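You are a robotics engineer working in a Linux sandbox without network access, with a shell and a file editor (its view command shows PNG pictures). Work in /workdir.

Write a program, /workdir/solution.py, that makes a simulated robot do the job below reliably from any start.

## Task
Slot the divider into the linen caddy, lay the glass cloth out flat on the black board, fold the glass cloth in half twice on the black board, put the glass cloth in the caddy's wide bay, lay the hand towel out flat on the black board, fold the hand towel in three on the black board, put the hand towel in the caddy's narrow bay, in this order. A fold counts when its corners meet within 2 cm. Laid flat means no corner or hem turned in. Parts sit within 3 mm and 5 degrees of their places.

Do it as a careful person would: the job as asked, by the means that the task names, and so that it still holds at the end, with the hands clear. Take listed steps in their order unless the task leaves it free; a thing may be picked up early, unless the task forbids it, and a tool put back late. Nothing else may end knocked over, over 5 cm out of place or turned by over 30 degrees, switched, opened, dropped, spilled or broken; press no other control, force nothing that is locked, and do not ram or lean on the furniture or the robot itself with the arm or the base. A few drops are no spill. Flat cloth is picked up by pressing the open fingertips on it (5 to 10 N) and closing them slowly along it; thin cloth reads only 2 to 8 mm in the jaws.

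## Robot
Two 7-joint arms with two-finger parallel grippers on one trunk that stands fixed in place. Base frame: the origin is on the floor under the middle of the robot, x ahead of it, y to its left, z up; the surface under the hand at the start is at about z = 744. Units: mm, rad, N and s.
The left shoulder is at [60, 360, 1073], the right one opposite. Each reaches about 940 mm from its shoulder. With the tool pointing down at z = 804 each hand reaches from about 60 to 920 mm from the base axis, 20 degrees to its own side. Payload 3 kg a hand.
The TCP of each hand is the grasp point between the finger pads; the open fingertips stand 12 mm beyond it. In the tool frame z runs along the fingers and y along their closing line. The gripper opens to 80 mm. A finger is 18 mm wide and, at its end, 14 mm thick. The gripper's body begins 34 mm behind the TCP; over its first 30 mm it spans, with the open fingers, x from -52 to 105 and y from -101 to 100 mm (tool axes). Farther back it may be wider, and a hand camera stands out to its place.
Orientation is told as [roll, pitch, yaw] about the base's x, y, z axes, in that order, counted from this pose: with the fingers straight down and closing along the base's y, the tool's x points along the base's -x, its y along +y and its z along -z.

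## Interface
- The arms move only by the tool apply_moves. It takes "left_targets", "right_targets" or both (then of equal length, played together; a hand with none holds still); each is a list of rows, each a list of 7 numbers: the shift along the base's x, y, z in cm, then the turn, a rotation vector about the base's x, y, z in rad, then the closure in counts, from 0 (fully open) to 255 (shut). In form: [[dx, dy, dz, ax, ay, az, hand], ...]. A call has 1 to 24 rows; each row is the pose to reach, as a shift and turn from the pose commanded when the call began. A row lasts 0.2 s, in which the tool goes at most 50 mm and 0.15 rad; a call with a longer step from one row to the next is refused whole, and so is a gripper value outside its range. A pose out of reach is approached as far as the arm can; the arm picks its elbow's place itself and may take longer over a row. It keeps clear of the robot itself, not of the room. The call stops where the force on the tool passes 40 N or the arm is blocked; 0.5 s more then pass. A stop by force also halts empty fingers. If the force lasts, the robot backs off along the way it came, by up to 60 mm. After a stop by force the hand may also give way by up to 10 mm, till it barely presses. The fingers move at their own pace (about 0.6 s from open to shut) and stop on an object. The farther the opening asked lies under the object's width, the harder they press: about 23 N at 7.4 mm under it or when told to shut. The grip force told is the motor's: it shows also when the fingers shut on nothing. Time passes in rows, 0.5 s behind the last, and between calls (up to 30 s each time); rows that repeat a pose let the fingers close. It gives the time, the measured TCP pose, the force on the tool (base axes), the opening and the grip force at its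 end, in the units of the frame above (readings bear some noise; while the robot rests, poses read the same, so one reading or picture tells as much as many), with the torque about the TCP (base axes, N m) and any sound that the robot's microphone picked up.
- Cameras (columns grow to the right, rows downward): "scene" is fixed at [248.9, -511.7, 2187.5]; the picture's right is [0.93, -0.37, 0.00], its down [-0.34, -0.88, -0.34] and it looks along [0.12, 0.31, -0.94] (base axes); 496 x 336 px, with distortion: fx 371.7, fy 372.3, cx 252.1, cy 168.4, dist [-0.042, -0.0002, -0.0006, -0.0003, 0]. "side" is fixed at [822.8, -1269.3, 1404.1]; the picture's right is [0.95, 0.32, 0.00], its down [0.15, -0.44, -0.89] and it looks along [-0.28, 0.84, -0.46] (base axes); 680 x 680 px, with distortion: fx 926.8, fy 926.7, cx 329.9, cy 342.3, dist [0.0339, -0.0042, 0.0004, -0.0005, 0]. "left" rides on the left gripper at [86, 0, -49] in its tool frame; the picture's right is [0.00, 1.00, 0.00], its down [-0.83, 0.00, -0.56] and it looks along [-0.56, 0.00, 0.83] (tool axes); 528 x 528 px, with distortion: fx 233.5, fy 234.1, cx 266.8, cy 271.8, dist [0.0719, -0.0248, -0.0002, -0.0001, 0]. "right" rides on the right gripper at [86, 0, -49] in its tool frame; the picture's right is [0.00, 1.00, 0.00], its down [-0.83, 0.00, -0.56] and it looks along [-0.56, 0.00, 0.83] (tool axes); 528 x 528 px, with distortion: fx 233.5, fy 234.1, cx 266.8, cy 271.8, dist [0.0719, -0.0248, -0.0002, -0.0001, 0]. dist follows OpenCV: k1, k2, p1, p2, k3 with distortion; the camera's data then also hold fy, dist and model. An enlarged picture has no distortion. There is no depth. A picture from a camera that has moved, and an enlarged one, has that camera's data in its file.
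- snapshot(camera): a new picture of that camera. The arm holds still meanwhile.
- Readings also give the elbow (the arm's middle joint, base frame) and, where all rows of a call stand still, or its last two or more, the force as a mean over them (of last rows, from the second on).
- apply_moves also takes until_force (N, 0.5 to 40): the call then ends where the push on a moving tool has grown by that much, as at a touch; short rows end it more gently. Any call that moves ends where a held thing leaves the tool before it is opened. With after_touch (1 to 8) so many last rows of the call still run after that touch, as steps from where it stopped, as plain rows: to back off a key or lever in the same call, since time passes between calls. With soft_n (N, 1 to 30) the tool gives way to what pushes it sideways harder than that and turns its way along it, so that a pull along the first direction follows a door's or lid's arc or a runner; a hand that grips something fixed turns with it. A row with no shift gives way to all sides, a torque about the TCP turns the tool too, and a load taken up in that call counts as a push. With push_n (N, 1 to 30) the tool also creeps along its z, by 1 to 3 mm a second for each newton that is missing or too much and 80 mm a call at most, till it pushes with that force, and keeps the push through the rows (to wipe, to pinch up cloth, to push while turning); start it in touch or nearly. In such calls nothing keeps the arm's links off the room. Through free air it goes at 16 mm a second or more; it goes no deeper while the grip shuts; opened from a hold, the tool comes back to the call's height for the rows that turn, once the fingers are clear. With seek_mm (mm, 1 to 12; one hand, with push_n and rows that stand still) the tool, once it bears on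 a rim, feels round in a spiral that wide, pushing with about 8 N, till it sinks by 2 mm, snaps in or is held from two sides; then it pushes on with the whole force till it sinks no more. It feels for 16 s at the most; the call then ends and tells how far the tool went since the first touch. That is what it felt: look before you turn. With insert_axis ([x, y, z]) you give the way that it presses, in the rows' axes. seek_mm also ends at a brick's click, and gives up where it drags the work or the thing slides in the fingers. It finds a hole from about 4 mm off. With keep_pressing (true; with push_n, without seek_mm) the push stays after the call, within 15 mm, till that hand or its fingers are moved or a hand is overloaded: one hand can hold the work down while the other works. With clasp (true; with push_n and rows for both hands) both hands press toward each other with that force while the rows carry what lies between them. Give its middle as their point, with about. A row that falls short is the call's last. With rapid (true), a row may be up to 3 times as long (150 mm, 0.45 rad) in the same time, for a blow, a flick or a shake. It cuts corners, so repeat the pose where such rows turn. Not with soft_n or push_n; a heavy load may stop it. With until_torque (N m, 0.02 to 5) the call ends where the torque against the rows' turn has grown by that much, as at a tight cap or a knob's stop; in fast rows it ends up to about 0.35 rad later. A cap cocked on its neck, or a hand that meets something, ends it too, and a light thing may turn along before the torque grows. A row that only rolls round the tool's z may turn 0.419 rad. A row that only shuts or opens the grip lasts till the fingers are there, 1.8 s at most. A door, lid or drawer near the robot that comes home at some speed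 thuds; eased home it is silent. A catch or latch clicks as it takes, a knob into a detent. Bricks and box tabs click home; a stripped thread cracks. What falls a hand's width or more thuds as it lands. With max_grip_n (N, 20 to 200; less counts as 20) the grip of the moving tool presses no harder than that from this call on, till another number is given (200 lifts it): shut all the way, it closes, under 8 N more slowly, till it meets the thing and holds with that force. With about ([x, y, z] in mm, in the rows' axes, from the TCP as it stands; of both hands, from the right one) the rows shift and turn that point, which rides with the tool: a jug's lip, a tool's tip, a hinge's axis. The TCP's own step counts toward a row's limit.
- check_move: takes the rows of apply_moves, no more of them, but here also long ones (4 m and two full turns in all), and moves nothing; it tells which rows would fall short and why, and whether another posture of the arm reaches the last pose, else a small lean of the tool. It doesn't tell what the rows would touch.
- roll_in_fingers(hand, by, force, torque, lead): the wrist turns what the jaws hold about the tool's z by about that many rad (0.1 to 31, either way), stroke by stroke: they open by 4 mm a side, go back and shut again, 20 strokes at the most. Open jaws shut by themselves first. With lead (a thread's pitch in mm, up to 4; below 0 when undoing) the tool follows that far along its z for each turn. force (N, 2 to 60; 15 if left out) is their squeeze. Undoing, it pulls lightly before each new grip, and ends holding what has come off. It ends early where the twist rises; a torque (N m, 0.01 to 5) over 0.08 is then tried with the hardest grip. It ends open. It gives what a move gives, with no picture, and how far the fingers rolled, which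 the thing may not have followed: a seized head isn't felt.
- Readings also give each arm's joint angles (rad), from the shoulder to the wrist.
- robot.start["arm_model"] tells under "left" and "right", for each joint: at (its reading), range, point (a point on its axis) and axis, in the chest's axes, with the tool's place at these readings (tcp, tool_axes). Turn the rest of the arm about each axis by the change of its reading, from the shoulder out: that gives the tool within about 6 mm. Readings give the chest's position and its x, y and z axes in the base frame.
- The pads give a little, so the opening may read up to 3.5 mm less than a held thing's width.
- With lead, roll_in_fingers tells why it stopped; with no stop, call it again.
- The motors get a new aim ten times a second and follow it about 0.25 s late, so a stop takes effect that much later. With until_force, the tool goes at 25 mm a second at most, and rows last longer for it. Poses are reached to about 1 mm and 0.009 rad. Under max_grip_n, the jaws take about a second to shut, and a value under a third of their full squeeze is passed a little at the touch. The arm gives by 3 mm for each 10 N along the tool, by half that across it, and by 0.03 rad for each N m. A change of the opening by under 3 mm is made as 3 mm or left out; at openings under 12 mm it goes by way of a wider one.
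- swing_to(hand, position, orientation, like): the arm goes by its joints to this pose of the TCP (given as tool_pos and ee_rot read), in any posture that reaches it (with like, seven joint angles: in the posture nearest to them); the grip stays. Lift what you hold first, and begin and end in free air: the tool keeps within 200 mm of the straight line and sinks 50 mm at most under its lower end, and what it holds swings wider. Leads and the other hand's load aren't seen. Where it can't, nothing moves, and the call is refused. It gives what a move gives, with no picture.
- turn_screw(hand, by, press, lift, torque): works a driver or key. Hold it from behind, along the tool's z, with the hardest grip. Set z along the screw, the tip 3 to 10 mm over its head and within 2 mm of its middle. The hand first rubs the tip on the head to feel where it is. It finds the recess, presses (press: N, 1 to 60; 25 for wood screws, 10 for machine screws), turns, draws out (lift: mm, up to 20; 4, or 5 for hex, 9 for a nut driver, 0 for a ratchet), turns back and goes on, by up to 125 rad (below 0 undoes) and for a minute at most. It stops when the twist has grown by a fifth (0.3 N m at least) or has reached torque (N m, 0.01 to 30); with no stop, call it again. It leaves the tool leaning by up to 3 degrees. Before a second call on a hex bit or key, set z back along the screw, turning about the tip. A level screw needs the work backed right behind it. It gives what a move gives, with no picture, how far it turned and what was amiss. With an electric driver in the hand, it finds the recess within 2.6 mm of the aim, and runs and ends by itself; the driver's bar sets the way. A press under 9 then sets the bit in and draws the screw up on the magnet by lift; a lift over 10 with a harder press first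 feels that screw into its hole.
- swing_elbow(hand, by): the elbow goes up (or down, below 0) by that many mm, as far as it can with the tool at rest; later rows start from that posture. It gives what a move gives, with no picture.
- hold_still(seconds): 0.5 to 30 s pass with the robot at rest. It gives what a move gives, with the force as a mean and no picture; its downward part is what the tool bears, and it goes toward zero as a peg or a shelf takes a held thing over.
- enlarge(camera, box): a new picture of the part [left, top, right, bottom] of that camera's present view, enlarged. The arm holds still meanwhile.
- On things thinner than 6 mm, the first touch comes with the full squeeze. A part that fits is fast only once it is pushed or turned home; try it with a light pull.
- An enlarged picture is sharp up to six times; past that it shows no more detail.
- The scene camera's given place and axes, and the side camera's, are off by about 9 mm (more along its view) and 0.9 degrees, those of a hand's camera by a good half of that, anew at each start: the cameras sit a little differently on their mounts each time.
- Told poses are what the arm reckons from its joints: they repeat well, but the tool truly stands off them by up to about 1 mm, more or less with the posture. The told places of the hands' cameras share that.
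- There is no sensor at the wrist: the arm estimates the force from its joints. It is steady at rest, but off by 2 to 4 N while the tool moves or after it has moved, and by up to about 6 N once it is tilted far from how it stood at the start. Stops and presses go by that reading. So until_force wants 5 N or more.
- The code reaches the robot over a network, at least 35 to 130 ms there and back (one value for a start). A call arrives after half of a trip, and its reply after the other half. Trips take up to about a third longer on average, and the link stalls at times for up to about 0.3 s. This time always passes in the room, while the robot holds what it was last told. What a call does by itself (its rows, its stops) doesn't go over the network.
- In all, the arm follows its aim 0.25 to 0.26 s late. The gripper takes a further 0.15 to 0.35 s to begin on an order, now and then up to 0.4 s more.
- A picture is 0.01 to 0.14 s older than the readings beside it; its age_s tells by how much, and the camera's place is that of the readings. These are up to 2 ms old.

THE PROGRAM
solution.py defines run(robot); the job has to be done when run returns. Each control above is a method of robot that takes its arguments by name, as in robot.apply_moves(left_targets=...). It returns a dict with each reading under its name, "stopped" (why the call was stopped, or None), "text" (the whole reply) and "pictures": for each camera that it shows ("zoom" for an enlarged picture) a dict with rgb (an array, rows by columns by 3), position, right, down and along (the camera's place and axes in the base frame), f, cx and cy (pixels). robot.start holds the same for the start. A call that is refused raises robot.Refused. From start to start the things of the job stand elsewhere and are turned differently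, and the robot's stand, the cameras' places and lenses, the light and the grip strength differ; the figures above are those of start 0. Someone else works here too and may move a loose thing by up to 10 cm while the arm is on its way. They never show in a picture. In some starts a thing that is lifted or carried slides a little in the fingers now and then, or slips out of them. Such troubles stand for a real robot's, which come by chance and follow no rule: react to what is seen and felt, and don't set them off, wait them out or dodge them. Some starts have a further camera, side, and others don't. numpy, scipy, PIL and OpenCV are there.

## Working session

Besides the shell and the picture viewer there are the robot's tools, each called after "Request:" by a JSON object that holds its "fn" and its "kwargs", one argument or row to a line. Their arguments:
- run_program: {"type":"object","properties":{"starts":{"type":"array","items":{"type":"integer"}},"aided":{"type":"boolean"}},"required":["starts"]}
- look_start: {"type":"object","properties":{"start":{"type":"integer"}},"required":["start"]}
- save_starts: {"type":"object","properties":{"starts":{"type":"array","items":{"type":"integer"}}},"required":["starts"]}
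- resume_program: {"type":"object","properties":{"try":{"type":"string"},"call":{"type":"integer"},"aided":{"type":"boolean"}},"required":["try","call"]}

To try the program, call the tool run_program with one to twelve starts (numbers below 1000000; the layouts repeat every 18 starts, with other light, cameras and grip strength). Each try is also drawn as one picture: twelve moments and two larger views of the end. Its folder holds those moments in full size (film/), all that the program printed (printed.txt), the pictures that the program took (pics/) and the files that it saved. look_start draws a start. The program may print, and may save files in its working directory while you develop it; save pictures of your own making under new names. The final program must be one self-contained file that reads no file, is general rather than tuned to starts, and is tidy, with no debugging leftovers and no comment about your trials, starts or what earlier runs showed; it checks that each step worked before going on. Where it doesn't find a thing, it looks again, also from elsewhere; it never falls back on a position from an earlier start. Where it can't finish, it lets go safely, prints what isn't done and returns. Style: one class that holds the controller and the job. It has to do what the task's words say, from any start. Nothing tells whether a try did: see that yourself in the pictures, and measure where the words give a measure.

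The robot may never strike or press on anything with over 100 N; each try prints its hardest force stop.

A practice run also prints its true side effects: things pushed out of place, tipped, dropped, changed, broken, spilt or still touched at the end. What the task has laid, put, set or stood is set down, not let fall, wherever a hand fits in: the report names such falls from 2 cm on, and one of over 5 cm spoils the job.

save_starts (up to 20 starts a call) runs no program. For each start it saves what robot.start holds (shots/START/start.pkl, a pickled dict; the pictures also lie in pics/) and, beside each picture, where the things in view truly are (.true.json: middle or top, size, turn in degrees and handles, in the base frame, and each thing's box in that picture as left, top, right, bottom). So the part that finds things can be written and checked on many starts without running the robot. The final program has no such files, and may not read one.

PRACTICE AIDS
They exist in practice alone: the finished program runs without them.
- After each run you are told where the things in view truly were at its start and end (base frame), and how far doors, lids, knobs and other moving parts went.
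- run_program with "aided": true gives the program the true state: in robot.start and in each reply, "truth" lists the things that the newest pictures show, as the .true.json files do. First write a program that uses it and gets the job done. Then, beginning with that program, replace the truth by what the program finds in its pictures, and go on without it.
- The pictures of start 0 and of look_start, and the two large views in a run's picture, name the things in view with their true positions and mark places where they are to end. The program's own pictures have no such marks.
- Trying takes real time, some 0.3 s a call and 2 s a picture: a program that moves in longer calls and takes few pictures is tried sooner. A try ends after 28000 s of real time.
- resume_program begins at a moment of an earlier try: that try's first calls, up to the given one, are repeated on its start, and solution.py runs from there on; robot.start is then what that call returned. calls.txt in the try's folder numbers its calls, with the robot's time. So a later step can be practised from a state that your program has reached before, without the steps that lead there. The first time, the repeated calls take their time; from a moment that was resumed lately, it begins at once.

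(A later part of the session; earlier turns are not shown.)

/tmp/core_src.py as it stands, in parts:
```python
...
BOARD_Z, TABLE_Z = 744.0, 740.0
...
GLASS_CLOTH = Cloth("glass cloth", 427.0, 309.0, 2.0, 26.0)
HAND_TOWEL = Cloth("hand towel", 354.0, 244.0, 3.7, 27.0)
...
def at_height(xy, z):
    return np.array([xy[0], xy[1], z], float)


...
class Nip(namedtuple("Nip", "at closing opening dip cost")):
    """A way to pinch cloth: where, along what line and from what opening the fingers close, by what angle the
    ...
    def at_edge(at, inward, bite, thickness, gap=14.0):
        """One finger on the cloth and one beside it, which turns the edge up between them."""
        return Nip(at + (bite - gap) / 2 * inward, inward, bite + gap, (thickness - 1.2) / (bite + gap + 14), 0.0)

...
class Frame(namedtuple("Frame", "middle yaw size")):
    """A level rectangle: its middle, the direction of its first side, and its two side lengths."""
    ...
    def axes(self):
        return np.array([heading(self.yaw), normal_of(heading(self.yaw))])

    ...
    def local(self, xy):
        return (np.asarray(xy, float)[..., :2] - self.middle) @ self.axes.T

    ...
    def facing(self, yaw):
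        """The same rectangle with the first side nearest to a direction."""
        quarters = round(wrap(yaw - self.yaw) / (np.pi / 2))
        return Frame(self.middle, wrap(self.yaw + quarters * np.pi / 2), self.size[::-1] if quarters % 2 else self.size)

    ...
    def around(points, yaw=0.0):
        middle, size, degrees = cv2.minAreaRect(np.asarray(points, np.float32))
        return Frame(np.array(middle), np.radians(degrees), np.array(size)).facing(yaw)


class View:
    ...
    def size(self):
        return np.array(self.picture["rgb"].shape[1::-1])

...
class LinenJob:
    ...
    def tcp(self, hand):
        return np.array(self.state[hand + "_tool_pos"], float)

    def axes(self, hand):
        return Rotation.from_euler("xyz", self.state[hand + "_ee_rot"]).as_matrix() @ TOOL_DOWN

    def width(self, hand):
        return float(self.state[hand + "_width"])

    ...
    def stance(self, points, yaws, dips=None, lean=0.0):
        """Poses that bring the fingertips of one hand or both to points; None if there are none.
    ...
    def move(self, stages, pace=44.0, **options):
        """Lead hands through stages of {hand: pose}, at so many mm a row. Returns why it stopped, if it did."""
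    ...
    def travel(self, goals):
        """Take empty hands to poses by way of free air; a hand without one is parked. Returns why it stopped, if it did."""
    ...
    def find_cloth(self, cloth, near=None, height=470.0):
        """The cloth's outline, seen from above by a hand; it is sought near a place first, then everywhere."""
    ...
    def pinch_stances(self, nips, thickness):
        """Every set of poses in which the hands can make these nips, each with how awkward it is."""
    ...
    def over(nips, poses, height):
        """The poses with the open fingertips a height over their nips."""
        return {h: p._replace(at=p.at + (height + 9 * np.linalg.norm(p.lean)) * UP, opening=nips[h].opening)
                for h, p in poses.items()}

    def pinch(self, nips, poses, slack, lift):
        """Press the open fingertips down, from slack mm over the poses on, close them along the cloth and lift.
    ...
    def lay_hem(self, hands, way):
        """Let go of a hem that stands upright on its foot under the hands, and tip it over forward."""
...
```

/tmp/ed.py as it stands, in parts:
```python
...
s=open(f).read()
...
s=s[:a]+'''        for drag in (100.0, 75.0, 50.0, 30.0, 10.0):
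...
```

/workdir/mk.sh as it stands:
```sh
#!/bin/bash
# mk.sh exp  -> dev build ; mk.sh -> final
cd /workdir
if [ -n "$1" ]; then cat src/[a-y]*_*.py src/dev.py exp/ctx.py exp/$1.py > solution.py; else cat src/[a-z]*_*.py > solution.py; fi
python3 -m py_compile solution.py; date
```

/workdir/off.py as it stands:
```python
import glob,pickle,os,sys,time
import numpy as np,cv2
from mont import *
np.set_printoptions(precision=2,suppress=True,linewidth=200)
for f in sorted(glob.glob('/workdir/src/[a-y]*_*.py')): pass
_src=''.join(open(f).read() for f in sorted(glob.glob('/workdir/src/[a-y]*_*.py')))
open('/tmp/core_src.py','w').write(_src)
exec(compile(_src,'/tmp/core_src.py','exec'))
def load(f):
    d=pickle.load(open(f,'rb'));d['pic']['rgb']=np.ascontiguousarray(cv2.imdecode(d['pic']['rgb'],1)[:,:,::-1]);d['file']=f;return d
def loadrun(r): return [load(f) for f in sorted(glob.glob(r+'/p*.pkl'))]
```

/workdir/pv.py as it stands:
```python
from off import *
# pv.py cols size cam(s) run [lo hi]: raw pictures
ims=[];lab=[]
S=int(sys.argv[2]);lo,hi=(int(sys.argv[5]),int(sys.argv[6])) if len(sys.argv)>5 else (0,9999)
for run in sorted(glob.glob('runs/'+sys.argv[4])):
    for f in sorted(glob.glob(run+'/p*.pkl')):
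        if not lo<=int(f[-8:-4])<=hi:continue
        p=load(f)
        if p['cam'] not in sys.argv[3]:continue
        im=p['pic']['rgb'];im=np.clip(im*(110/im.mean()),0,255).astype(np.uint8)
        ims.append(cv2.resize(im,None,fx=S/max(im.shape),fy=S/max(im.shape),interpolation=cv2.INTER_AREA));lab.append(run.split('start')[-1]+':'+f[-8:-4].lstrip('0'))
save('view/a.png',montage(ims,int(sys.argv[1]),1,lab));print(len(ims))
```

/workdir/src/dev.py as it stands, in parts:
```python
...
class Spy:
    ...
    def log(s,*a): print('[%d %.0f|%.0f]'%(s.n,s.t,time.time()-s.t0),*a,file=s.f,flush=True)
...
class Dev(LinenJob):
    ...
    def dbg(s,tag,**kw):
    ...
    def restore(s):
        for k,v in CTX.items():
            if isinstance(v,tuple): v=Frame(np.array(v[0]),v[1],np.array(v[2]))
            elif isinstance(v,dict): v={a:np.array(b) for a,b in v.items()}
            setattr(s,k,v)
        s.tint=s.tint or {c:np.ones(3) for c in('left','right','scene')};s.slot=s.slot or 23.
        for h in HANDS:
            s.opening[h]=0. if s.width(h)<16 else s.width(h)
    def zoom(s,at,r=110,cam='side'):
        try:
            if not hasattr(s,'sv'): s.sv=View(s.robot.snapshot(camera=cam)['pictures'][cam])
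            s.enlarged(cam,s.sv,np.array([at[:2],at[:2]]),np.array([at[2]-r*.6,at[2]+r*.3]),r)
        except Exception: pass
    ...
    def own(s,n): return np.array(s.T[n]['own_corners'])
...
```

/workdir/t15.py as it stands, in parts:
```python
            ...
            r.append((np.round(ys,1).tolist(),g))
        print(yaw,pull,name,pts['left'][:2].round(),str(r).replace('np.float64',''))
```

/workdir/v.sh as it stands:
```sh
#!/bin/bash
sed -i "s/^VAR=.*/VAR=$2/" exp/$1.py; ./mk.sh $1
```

View /workdir/view/a.png

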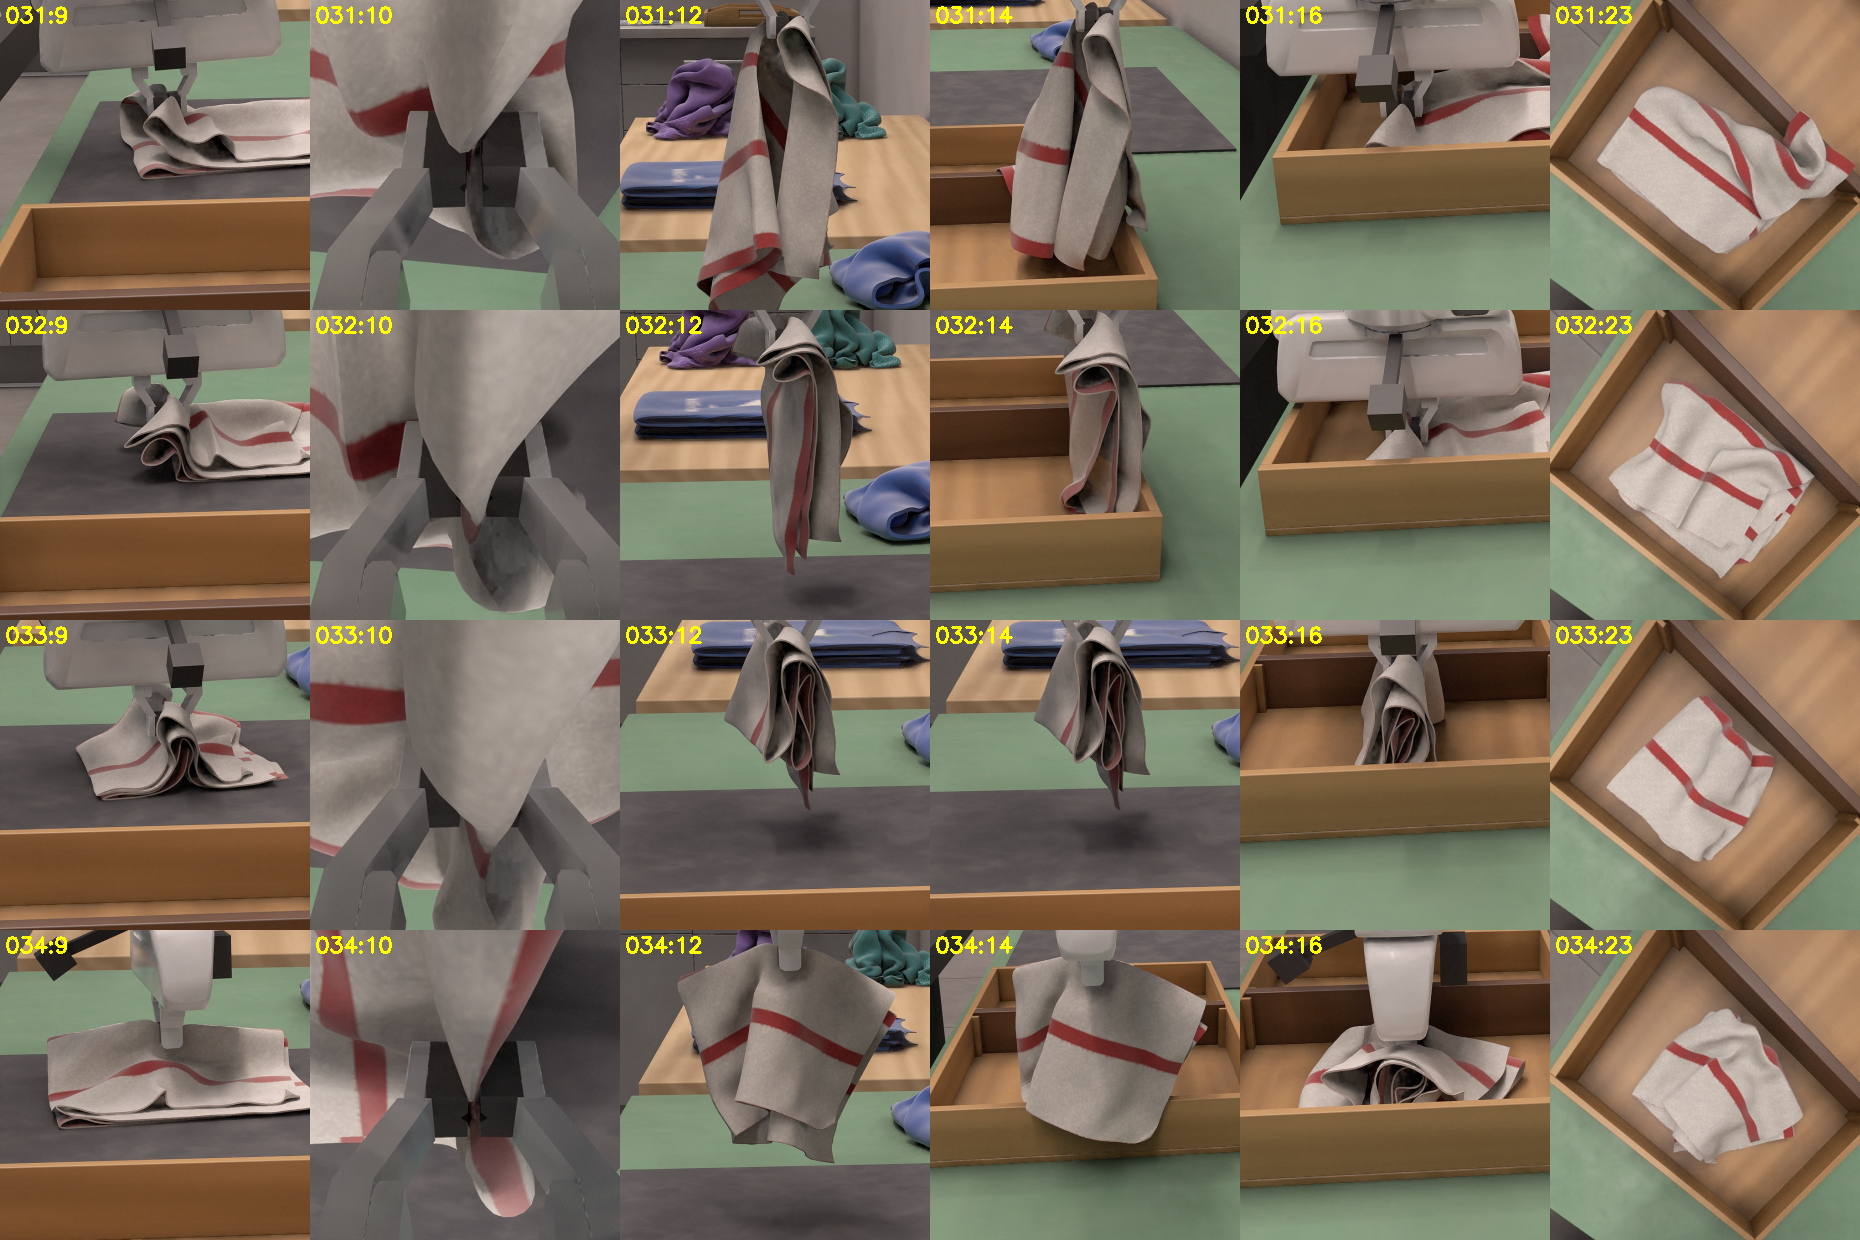

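```bash
cd /workdir && cat > exp/e17.py <<'EOF'
VAR=0
class Exp(Dev):
    fine=False;watch=['right']
    def main(s):
        global PINCH_PUSH
        s.restore();c=(GLASS_CLOTH,HAND_TOWEL)[VAR//100];s.cur=c.name;h='right';v=VAR%100
        trials=[[(32,14,.07,7),(32,6,.10,10),(32,6,.07,15),(45,6,.06,10),(60,6,.045,9)]][v]
        for bite,gap,dip,PINCH_PUSH in trials:
            o=s.find_cloth(c,s.board.middle if 'P' not in dir() else P.middle,300.);P=Frame.around(o.points);P=P.facing(P.yaw+np.pi/2*np.argmax(P.size));s.dbg('look',outline=o.points,size=P.size)
            k=P.local(s.own(c.name).mean(0));out=P.axes[0]*np.sign(k[0]);L=P.size[0]
            loc=P.local(o.points);edge=P.middle+out*(loc[np.abs(loc[:,1])<12,0]*np.sign(k[0])).max()
            nip=Nip.at_edge(edge,-out,bite,0,gap)._replace(dip=dip);nips={h:nip}
            poses=min(s.pinch_stances(nips,4.),key=lambda o:abs(o[1][h].yaw-.3))[1];yaw=poses[h].yaw
            s.travel(s.over(nips,poses,70));s.log('TRIAL',bite,gap,dip,PINCH_PUSH)
            if not s.pinch(nips,poses,7.,at_height(-16*out,50)): continue
            s.zoom(s.tcp(h)-[0,0,30],75);s.robot.snapshot(camera=h);s.dbg('see',w=s.width(h))
            s.move([s.stance({h:at_height(nip.at-14*out,BOARD_Z+22)},{h:yaw})],15.)
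            s.lay_hem([h],out)
        s.find_cloth(c,P.middle,300.);s.dbg('end')
EOF
./v.sh e17 0
```

```text
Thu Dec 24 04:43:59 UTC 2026
```

Request:
{"fn": "resume_program", "kwargs": {
  "try": "029_start27",
  "call": 185,
  "aided": true
}}

```text
start 27: the program ran to its end; ended at 386 s after 76 calls; force stops 0; side effects: none; picture: runs/035_start27/film.png
truly, at the start (base frame, mm): divider middle [741.0, -730.0, 766.0], turned 18.0 degrees; glass cloth middle [471.0, 39.0, 774.0], its own corners [[492.0, 18.0, 741.0], [493.0, -76.0, 757.0], [534.0, 0.0, 755.0], [405.0, 177.0, 741.0]], 16% lying open; black board top [575.0, -322.0, 744.0], turned -90.0 degrees; caddy's wide bay top [480.0, -836.0, 746.0], turned -90.0 degrees; hand towel middle [689.0, 56.0, 761.0], its own corners [[715.0, 52.0, 743.0], [744.0, -43.0, 765.0], [772.0, 33.0, 761.0], [710.0, 181.0, 746.0]], 31% lying open; caddy's narrow bay top [480.0, -651.0, 746.0], turned -90.0 degrees; linen caddy middle [480.0, -755.0, 767.0], turned -90.0 degrees
truly, at the end (base frame, mm): divider middle [479.0, -733.0, 772.0], turned 90.0 degrees; glass cloth middle [603.0, -251.0, 749.0], its own corners [[711.0, -307.0, 745.0], [699.0, -310.0, 760.0], [710.0, -323.0, 749.0], [709.0, -314.0, 745.0]], 26% lying open; black board top [575.0, -322.0, 744.0], turned -90.0 degrees; caddy's wide bay top [478.0, -836.0, 746.0], turned -90.0 degrees; hand towel middle [689.0, 56.0, 761.0], its own corners [[715.0, 52.0, 743.0], [744.0, -43.0, 765.0], [772.0, 33.0, 761.0], [710.0, 181.0, 746.0]], 31% lying open; caddy's narrow bay top [478.0, -651.0, 746.0], turned -90.0 degrees
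```

```bash
cd /workdir && sed 's/np.float64//g' runs/035_start27/log.txt | cut -c1-200; python3 pv.py 7 270 right,side,left '035*'
```

```text
[3 305|6] DBG look {'size': array([229.1, 168.5])} [[610, -315, 745], [587, -317, 759], [607, -330, 752], [610, -316, 746]] 0.26
[4 308|9] TRIAL 32 14 0.07 7
[6 313|30] pinched [('right', True, (3.9293879969605996), 3.5, 42.4, (7.2))]
[7 314|37] lifted [3.1]
[10 314|44] DBG see {'w': 3.1} [[624, -316, 745], [572, -315, 805], [582, -334, 812], [592, -319, 811]] 0.25
[18 322|82] DBG look {'size': array([229.2, 165.1])} [[624, -315, 745], [609, -313, 760], [622, -329, 754], [623, -317, 746]] 0.26
[19 324|85] TRIAL 32 6 0.1 10
[21 328|100] pinched [('right', True, (3.0520059596622104), 3.8, 42.1, (9.3))]
[22 329|107] lifted [3.8]
[24 329|112] DBG see {'w': 3.8} [[637, -315, 745], [588, -316, 809], [600, -330, 814], [610, -310, 802]] 0.24
[32 336|149] DBG look {'size': array([227.5, 162.9])} [[638, -316, 745], [624, -313, 760], [639, -326, 753], [637, -314, 747]] 0.26
[33 339|152] TRIAL 32 6 0.07 15
[35 343|166] pinched [('right', True, (3.519512683585617), 3.8, 42.3, (14.7))]
[36 344|173] lifted [3.5]
[38 344|177] DBG see {'w': 3.5} [[652, -317, 746], [613, -308, 811], [628, -326, 805], [632, -314, 799]] 0.25
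[46 352|213] DBG look {'size': array([227.4, 163. ])} [[653, -319, 745], [640, -312, 760], [653, -328, 752], [652, -319, 747]] 0.26
[47 354|215] TRIAL 45 6 0.06 10
[49 358|231] pinched [('right', True, (2.9203280898451567), 3.8, 41.5, (9.8))]
[50 359|240] lifted [3.5]
[52 359|244] DBG see {'w': 3.5} [[670, -316, 746], [619, -315, 807], [640, -328, 810], [659, -300, 779]] 0.24
[60 366|280] DBG look {'size': array([226.4, 163. ])} [[671, -319, 745], [658, -313, 761], [671, -327, 752], [668, -314, 747]] 0.26
[61 368|282] TRIAL 60 6 0.045 9
[63 376|321] pinched [('right', True, (2.711092290704869), 6.6, 6.9, (10.2))]
[64 377|334] lifted [4.5]
[66 377|339] DBG see {'w': 4.5} [[669, -301, 787], [627, -314, 827], [646, -327, 832], [665, -307, 817]] 0.21
[76 386|387] DBG end {} [[711, -307, 745], [699, -310, 760], [710, -323, 749], [709, -314, 745]] 0.26
[76 386|387] END
24
```

View /workdir/view/a.png

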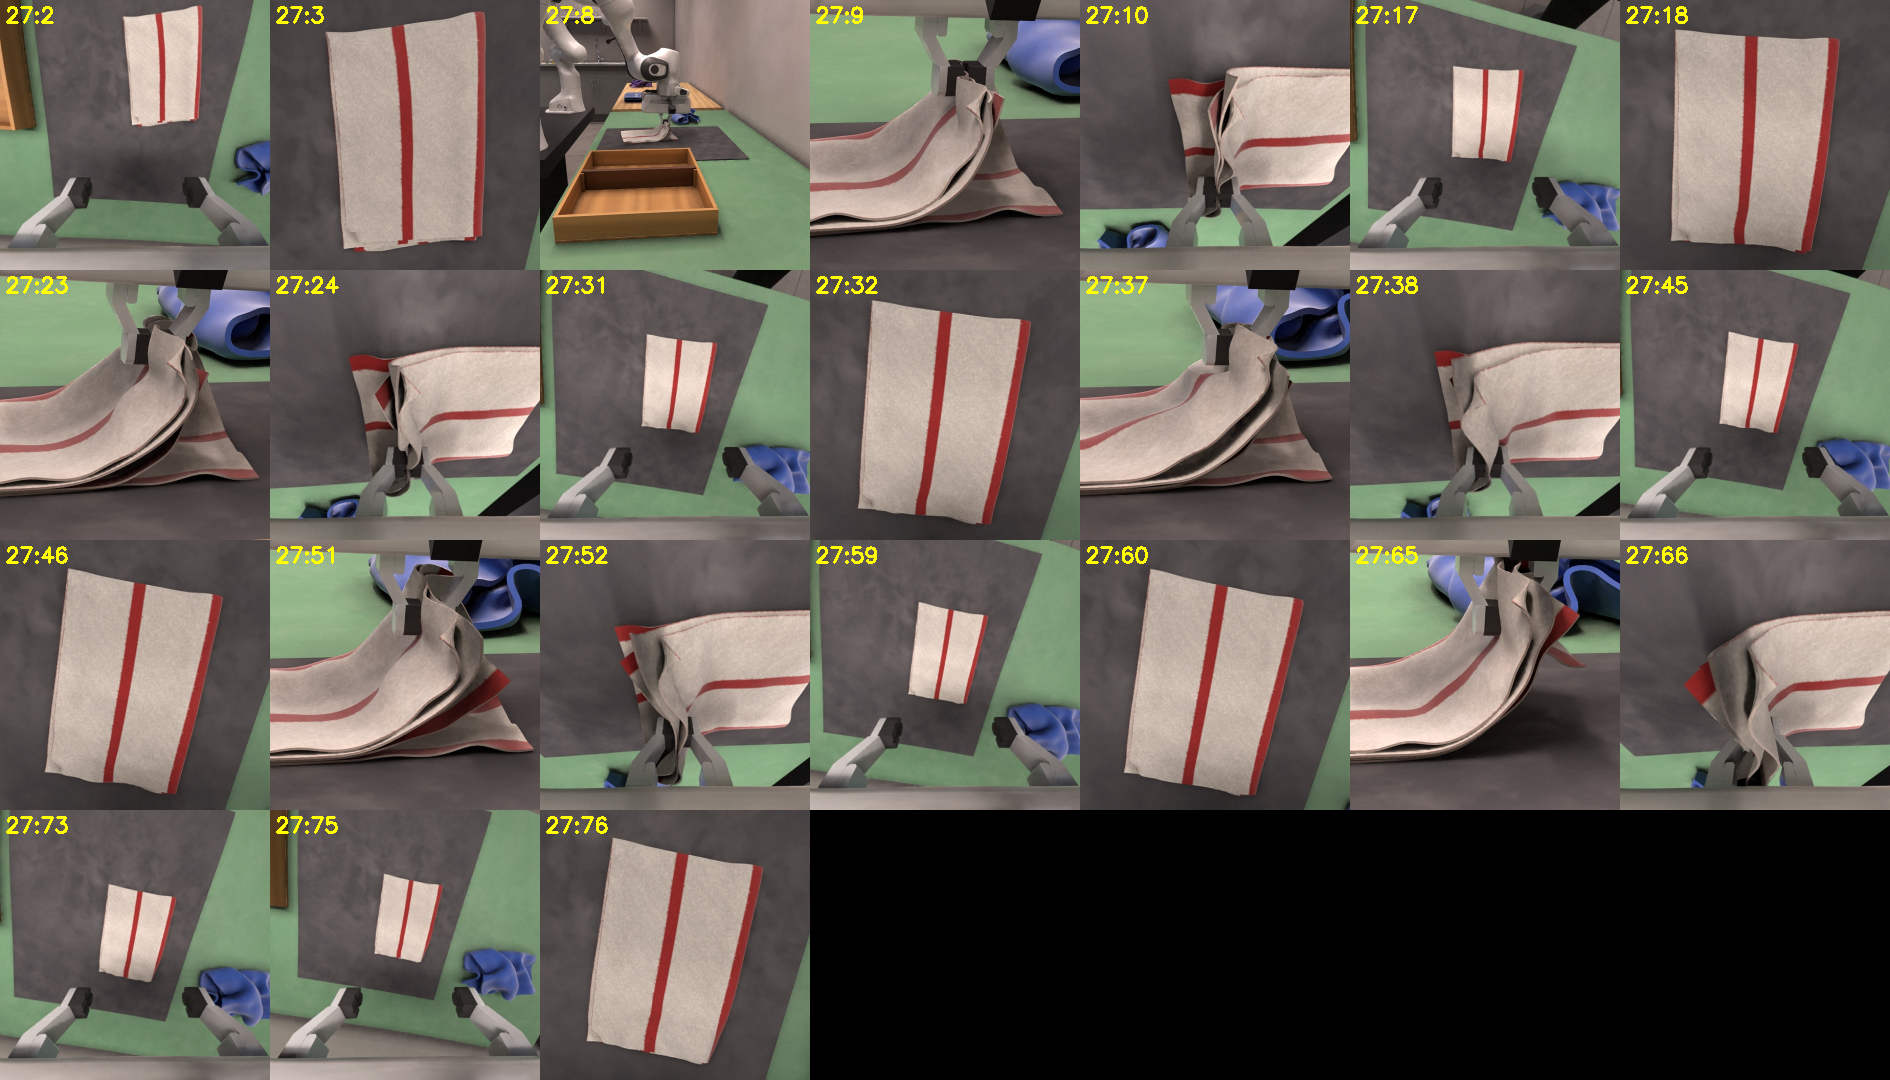

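```bash
cd /workdir && python3 - <<'EOF'
s=open('exp/e17.py').read()
s=s.replace("(60,6,.045,9)]][v]","(60,6,.045,9)],[(60,6,.045,9),(72,6,.035,9),(72,6,.02,9),(60,6,.03,14),(50,6,.04,14),(72,6,.05,7)]][v]")
s=s.replace("s.move([s.stance({h:at_height(nip.at-14*out,BOARD_Z+22)},{h:yaw})],15.)","s.move([s.stance({h:at_height(nip.at-60*out,BOARD_Z+110)},{h:yaw})],25.);s.zoom(s.tcp(h)-[0,0,50],95);s.dbg('see',w=s.width(h))\n            s.move([s.stance({h:at_height(nip.at-30*out,BOARD_Z+22)},{h:yaw})],20.)")
open('exp/e17.py','w').write(s)
EOF
./v.sh e17 1
```

```text
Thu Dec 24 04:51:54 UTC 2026
```

Request:
{"fn": "resume_program", "kwargs": {
  "try": "029_start27",
  "call": 185,
  "aided": true
}}

```text
start 27: the program ran to its end; ended at 428 s after 106 calls; force stops 0; side effects: none; picture: runs/036_start27/film.png
truly, at the start (base frame, mm): divider middle [741.0, -730.0, 766.0], turned 18.0 degrees; glass cloth middle [471.0, 39.0, 774.0], its own corners [[492.0, 18.0, 741.0], [493.0, -76.0, 757.0], [534.0, 0.0, 755.0], [405.0, 177.0, 741.0]], 16% lying open; black board top [575.0, -322.0, 744.0], turned -90.0 degrees; caddy's wide bay top [480.0, -836.0, 746.0], turned -90.0 degrees; hand towel middle [689.0, 56.0, 761.0], its own corners [[715.0, 52.0, 743.0], [744.0, -43.0, 765.0], [772.0, 33.0, 761.0], [710.0, 181.0, 746.0]], 31% lying open; caddy's narrow bay top [480.0, -651.0, 746.0], turned -90.0 degrees; linen caddy middle [480.0, -755.0, 767.0], turned -90.0 degrees
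truly, at the end (base frame, mm): divider middle [479.0, -733.0, 772.0], turned 90.0 degrees; glass cloth middle [685.0, -181.0, 758.0], its own corners [[722.0, -239.0, 748.0], [744.0, -177.0, 745.0], [767.0, -264.0, 745.0], [708.0, -268.0, 745.0]], 21% lying open; black board top [575.0, -322.0, 744.0], turned -90.0 degrees; caddy's wide bay top [478.0, -836.0, 746.0], turned -90.0 degrees; hand towel middle [689.0, 56.0, 761.0], its own corners [[715.0, 52.0, 743.0], [744.0, -43.0, 765.0], [772.0, 33.0, 761.0], [710.0, 181.0, 746.0]], 31% lying open; caddy's narrow bay top [478.0, -651.0, 746.0], turned -90.0 degrees
```

```bash
cd /workdir && sed 's/np.float64//g' runs/036_start27/log.txt | cut -c1-200; python3 pv.py 8 235 right,side,left '036*'
```

```text
[3 305|6] DBG look {'size': array([227.7, 169.7])} [[610, -315, 745], [587, -317, 759], [607, -330, 752], [610, -316, 746]] 0.26
[4 308|9] TRIAL 60 6 0.045 9
[6 314|40] pinched [('right', True, (3.108308997129825), 7.7, 37.7, (7.9))]
[7 315|48] lifted [7.3]
[10 315|55] DBG see {'w': 7.3} [[593, -309, 772], [578, -306, 831], [592, -321, 823], [588, -309, 812]] 0.21
[12 317|66] DBG see {'w': 7.3} [[553, -316, 833], [532, -315, 889], [547, -329, 885], [544, -316, 873]] 0.15
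[20 330|134] DBG look {'size': array([223. , 169.9])} [[632, -279, 745], [610, -309, 767], [610, -325, 750], [610, -308, 745]] 0.24
[21 332|137] TRIAL 72 6 0.035 9
[23 338|170] pinched [('right', True, (3.405819512268863), 7.3, 38.8, (10.1))]
[24 339|180] lifted [7.0]
[26 339|185] DBG see {'w': 7.0} [[601, -298, 785], [588, -302, 837], [591, -322, 829], [592, -306, 823]] 0.18
[28 340|197] DBG see {'w': 7.0} [[556, -312, 847], [543, -312, 899], [547, -331, 890], [548, -316, 885]] 0.12
[38 349|260] DBG look {'size': array([195.9, 189.6])} [[673, -251, 755], [667, -281, 760], [651, -316, 745], [633, -310, 745]] 0.21
[39 352|263] TRIAL 72 6 0.02 9
[41 357|303] pinched [('right', True, (3.6025498896896124), 5.9, 42.1, (10.1))]
[42 358|313] lifted [5.9]
[44 358|318] DBG see {'w': 5.9} [[646, -248, 797], [660, -275, 816], [659, -310, 797], [655, -301, 785]] 0.17
[46 360|330] DBG see {'w': 5.9} [[604, -260, 856], [618, -288, 876], [617, -322, 858], [613, -313, 845]] 0.12
[56 368|383] DBG look {'size': array([207.1, 204.2])} [[662, -243, 749], [709, -228, 754], [681, -311, 746], [651, -307, 745]] 0.23
[57 371|385] TRIAL 60 6 0.03 14
[59 379|437] pinched [('right', True, (3.404703692679959), 3.8, 12.4, (14.7))]
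[60 380|445] lifted [2.8]
[62 380|450] DBG see {'w': 2.8} [[671, -241, 748], [708, -226, 819], [708, -302, 748], [664, -300, 745]] 0.21
[64 381|461] DBG see {'w': 2.8} [[672, -241, 749], [667, -248, 882], [703, -303, 745], [664, -302, 745]] 0.19
[72 389|506] DBG look {'size': array([211.1, 206.5])} [[673, -241, 748], [733, -238, 755], [712, -304, 748], [664, -301, 745]] 0.24
[73 391|508] TRIAL 50 6 0.04 14
[75 396|537] pinched [('right', True, (3.208686940148368), 2.8, 42.4, (14.7))]
[76 397|546] lifted [2.4]
[78 397|550] DBG see {'w': 2.4} [[683, -235, 748], [734, -210, 802], [718, -287, 745], [673, -292, 745]] 0.21
[80 398|563] DBG see {'w': 2.4} [[686, -237, 752], [694, -225, 865], [694, -267, 772], [675, -286, 745]] 0.16
[88 406|607] DBG look {'size': array([204.8, 188.7])} [[683, -236, 748], [759, -216, 755], [726, -279, 745], [674, -283, 745]] 0.23
[89 408|610] TRIAL 72 6 0.05 7
[91 414|647] pinched [('right', True, (6.212147949825976), 9.1, 38.0, (8.0))]
[92 415|656] lifted [8.4]
[94 415|660] DBG see {'w': 8.4} [[704, -237, 791], [725, -192, 812], [742, -262, 805], [697, -265, 795]] 0.16
[96 416|672] DBG see {'w': 8.4} [[665, -253, 848], [684, -207, 871], [703, -276, 863], [663, -279, 847]] 0.1
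[106 427|741] DBG end {} [[722, -239, 748], [744, -177, 745], [767, -264, 745], [708, -268, 745]] 0.21
[106 427|741] END
36
```

View /workdir/view/a.png

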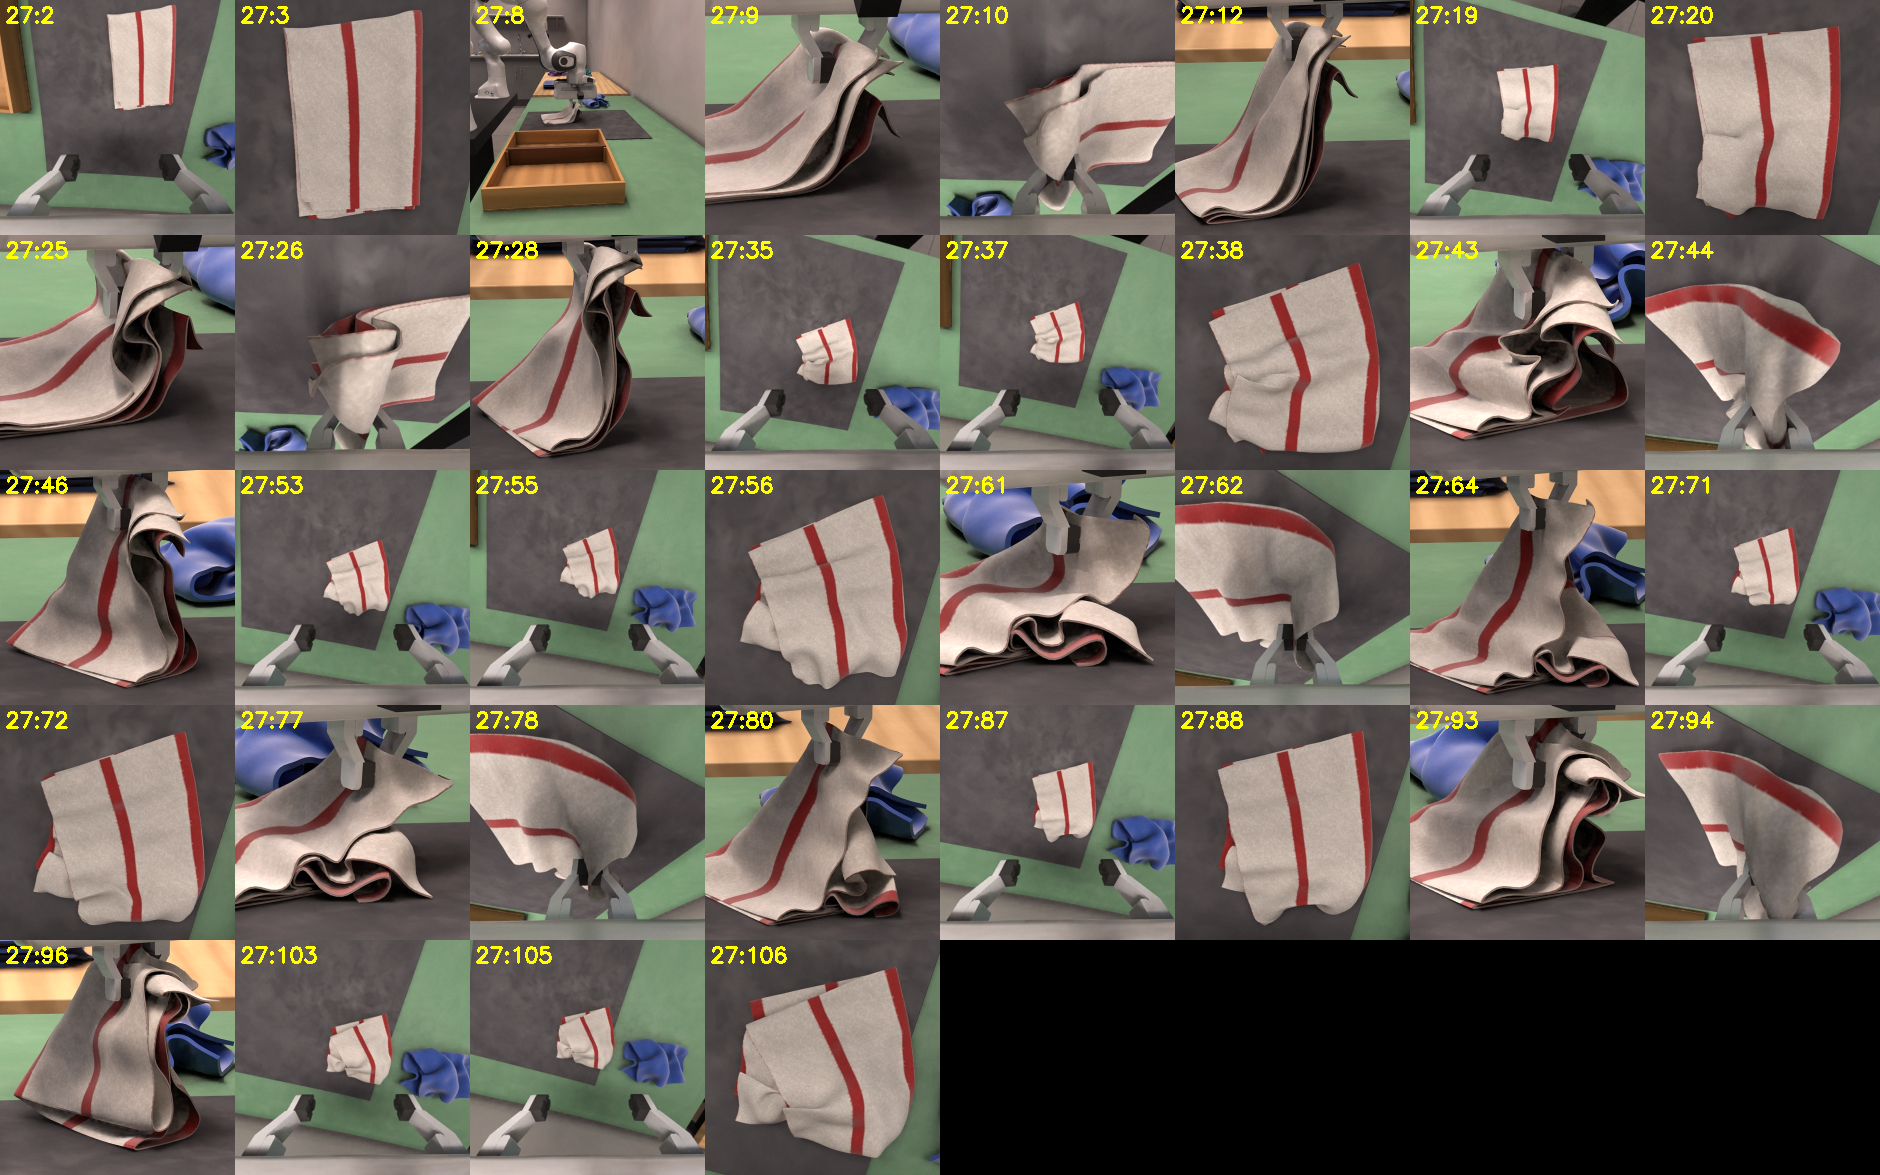

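```bash
cd /workdir && python3 - <<'EOF'
s=open('exp/e17.py').read()
s=s.replace("(72,6,.05,7)]][v]","(72,6,.05,7)],[(30,6,.085,9),(26,6,.10,9),(34,6,.075,12),(30,6,.12,9)]][v]")
s=s.replace("k=P.local(s.own(c.name).mean(0));","k=P.local(s.own(c.name).mean(0))*(-1 if v==2 else 1);")
s=s.replace("nip.at-30*out","nip.at-20*out")
open('exp/e17.py','w').write(s)
EOF
./v.sh e17 2
```

```text
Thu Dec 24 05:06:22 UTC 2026
```

Request:
{"fn": "resume_program", "kwargs": {
  "try": "029_start27",
  "call": 185,
  "aided": true
}}

```text
start 27: the program ran to its end; ended at 395 s after 70 calls; force stops 0; side effects: none; picture: runs/037_start27/film.png
truly, at the start (base frame, mm): divider middle [741.0, -730.0, 766.0], turned 18.0 degrees; glass cloth middle [471.0, 39.0, 774.0], its own corners [[492.0, 18.0, 741.0], [493.0, -76.0, 757.0], [534.0, 0.0, 755.0], [405.0, 177.0, 741.0]], 16% lying open; black board top [575.0, -322.0, 744.0], turned -90.0 degrees; caddy's wide bay top [480.0, -836.0, 746.0], turned -90.0 degrees; hand towel middle [689.0, 56.0, 761.0], its own corners [[715.0, 52.0, 743.0], [744.0, -43.0, 765.0], [772.0, 33.0, 761.0], [710.0, 181.0, 746.0]], 31% lying open; caddy's narrow bay top [480.0, -651.0, 746.0], turned -90.0 degrees; linen caddy middle [480.0, -755.0, 767.0], turned -90.0 degrees
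truly, at the end (base frame, mm): divider middle [479.0, -733.0, 772.0], turned 90.0 degrees; glass cloth middle [444.0, -274.0, 748.0], its own corners [[571.0, -311.0, 745.0], [527.0, -320.0, 759.0], [560.0, -329.0, 753.0], [571.0, -312.0, 747.0]], 27% lying open; black board top [575.0, -322.0, 744.0], turned -90.0 degrees; caddy's wide bay top [478.0, -836.0, 746.0], turned -90.0 degrees; hand towel middle [689.0, 56.0, 761.0], its own corners [[715.0, 52.0, 743.0], [744.0, -43.0, 765.0], [772.0, 33.0, 761.0], [710.0, 181.0, 746.0]], 31% lying open; caddy's narrow bay top [478.0, -651.0, 746.0], turned -90.0 degrees
```

```bash
cd /workdir && sed 's/np.float64//g' runs/037_start27/log.txt | cut -c1-200; python3 pv.py 8 235 right,side,left '037*'
```

```text
[3 305|5] DBG look {'size': array([229. , 168.5])} [[610, -315, 745], [587, -317, 759], [607, -330, 752], [610, -316, 746]] 0.26
[4 308|8] TRIAL 30 6 0.085 9
[6 312|22] pinched [('right', True, (3.4423111122862338), 2.1, 42.4, (3.2))]
[7 314|32] lifted [2.1]
[10 314|39] DBG see {'w': 2.1} [[600, -315, 745], [571, -317, 759], [597, -330, 753], [599, -316, 746]] 0.25
[12 316|51] DBG see {'w': 2.1} [[600, -315, 745], [571, -317, 759], [596, -331, 753], [599, -316, 746]] 0.22
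[20 324|93] DBG look {'size': array([227.8, 166.5])} [[599, -315, 745], [570, -317, 759], [596, -330, 754], [599, -316, 746]] 0.26
[21 328|97] TRIAL 26 6 0.1 9
[23 333|117] pinched [('right', True, (3.1611778651723625), 2.4, 42.0, (9.6))]
[24 334|123] lifted [2.4]
[26 334|127] DBG see {'w': 2.4} [[592, -313, 745], [560, -316, 759], [587, -328, 755], [591, -314, 747]] 0.25
[28 335|139] DBG see {'w': 2.4} [[592, -313, 745], [556, -316, 759], [583, -330, 754], [591, -314, 747]] 0.22
[36 344|182] untwist right 219.34290028452412 [-1.607, -0.894, 1.607, 2.068, 0.763, 1.524, -0.593]
[37 348|187] untwisted [0.147, 0.138, 0.073, 2.124, -0.01, 1.227, 0.012]
[37 348|187] DBG look {'size': array([236.2, 168.2])} [[589, -313, 745], [549, -321, 759], [580, -330, 754], [588, -314, 747]] 0.27
[38 351|192] TRIAL 34 6 0.075 12
[40 355|212] pinched [('right', True, (4.0365393319998475), 2.4, 42.3, (5.1))]
[41 357|223] lifted [2.4]
[43 357|227] DBG see {'w': 2.4} [[578, -313, 745], [539, -322, 759], [569, -330, 755], [578, -315, 747]] 0.25
[45 358|241] DBG see {'w': 2.4} [[578, -313, 745], [538, -321, 759], [569, -330, 755], [578, -315, 747]] 0.22
[53 372|300] DBG look {'size': array([234.2, 168.2])} [[578, -313, 745], [538, -321, 759], [569, -330, 755], [578, -314, 747]] 0.27
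[54 376|305] TRIAL 30 6 0.12 9
[56 381|328] pinched [('right', True, (3.779286429696299), 2.4, 42.1, (7.4))]
[57 382|335] lifted [2.4]
[59 382|339] DBG see {'w': 2.4} [[572, -312, 745], [530, -320, 759], [563, -329, 754], [572, -313, 747]] 0.25
[61 384|351] DBG see {'w': 2.4} [[572, -312, 745], [528, -320, 759], [561, -330, 753], [572, -313, 747]] 0.23
[69 391|393] untwist right 256.52331091421985 [1.609, 1.079, -1.646, 2.145, 0.874, 1.634, -0.696]
[70 395|397] untwisted [0.232, 0.066, -0.014, 2.218, -0.009, 1.218, 0.019]
[70 395|397] DBG end {} [[571, -311, 745], [527, -320, 759], [560, -329, 753], [571, -312, 747]] 0.27
[70 395|397] END
23
```

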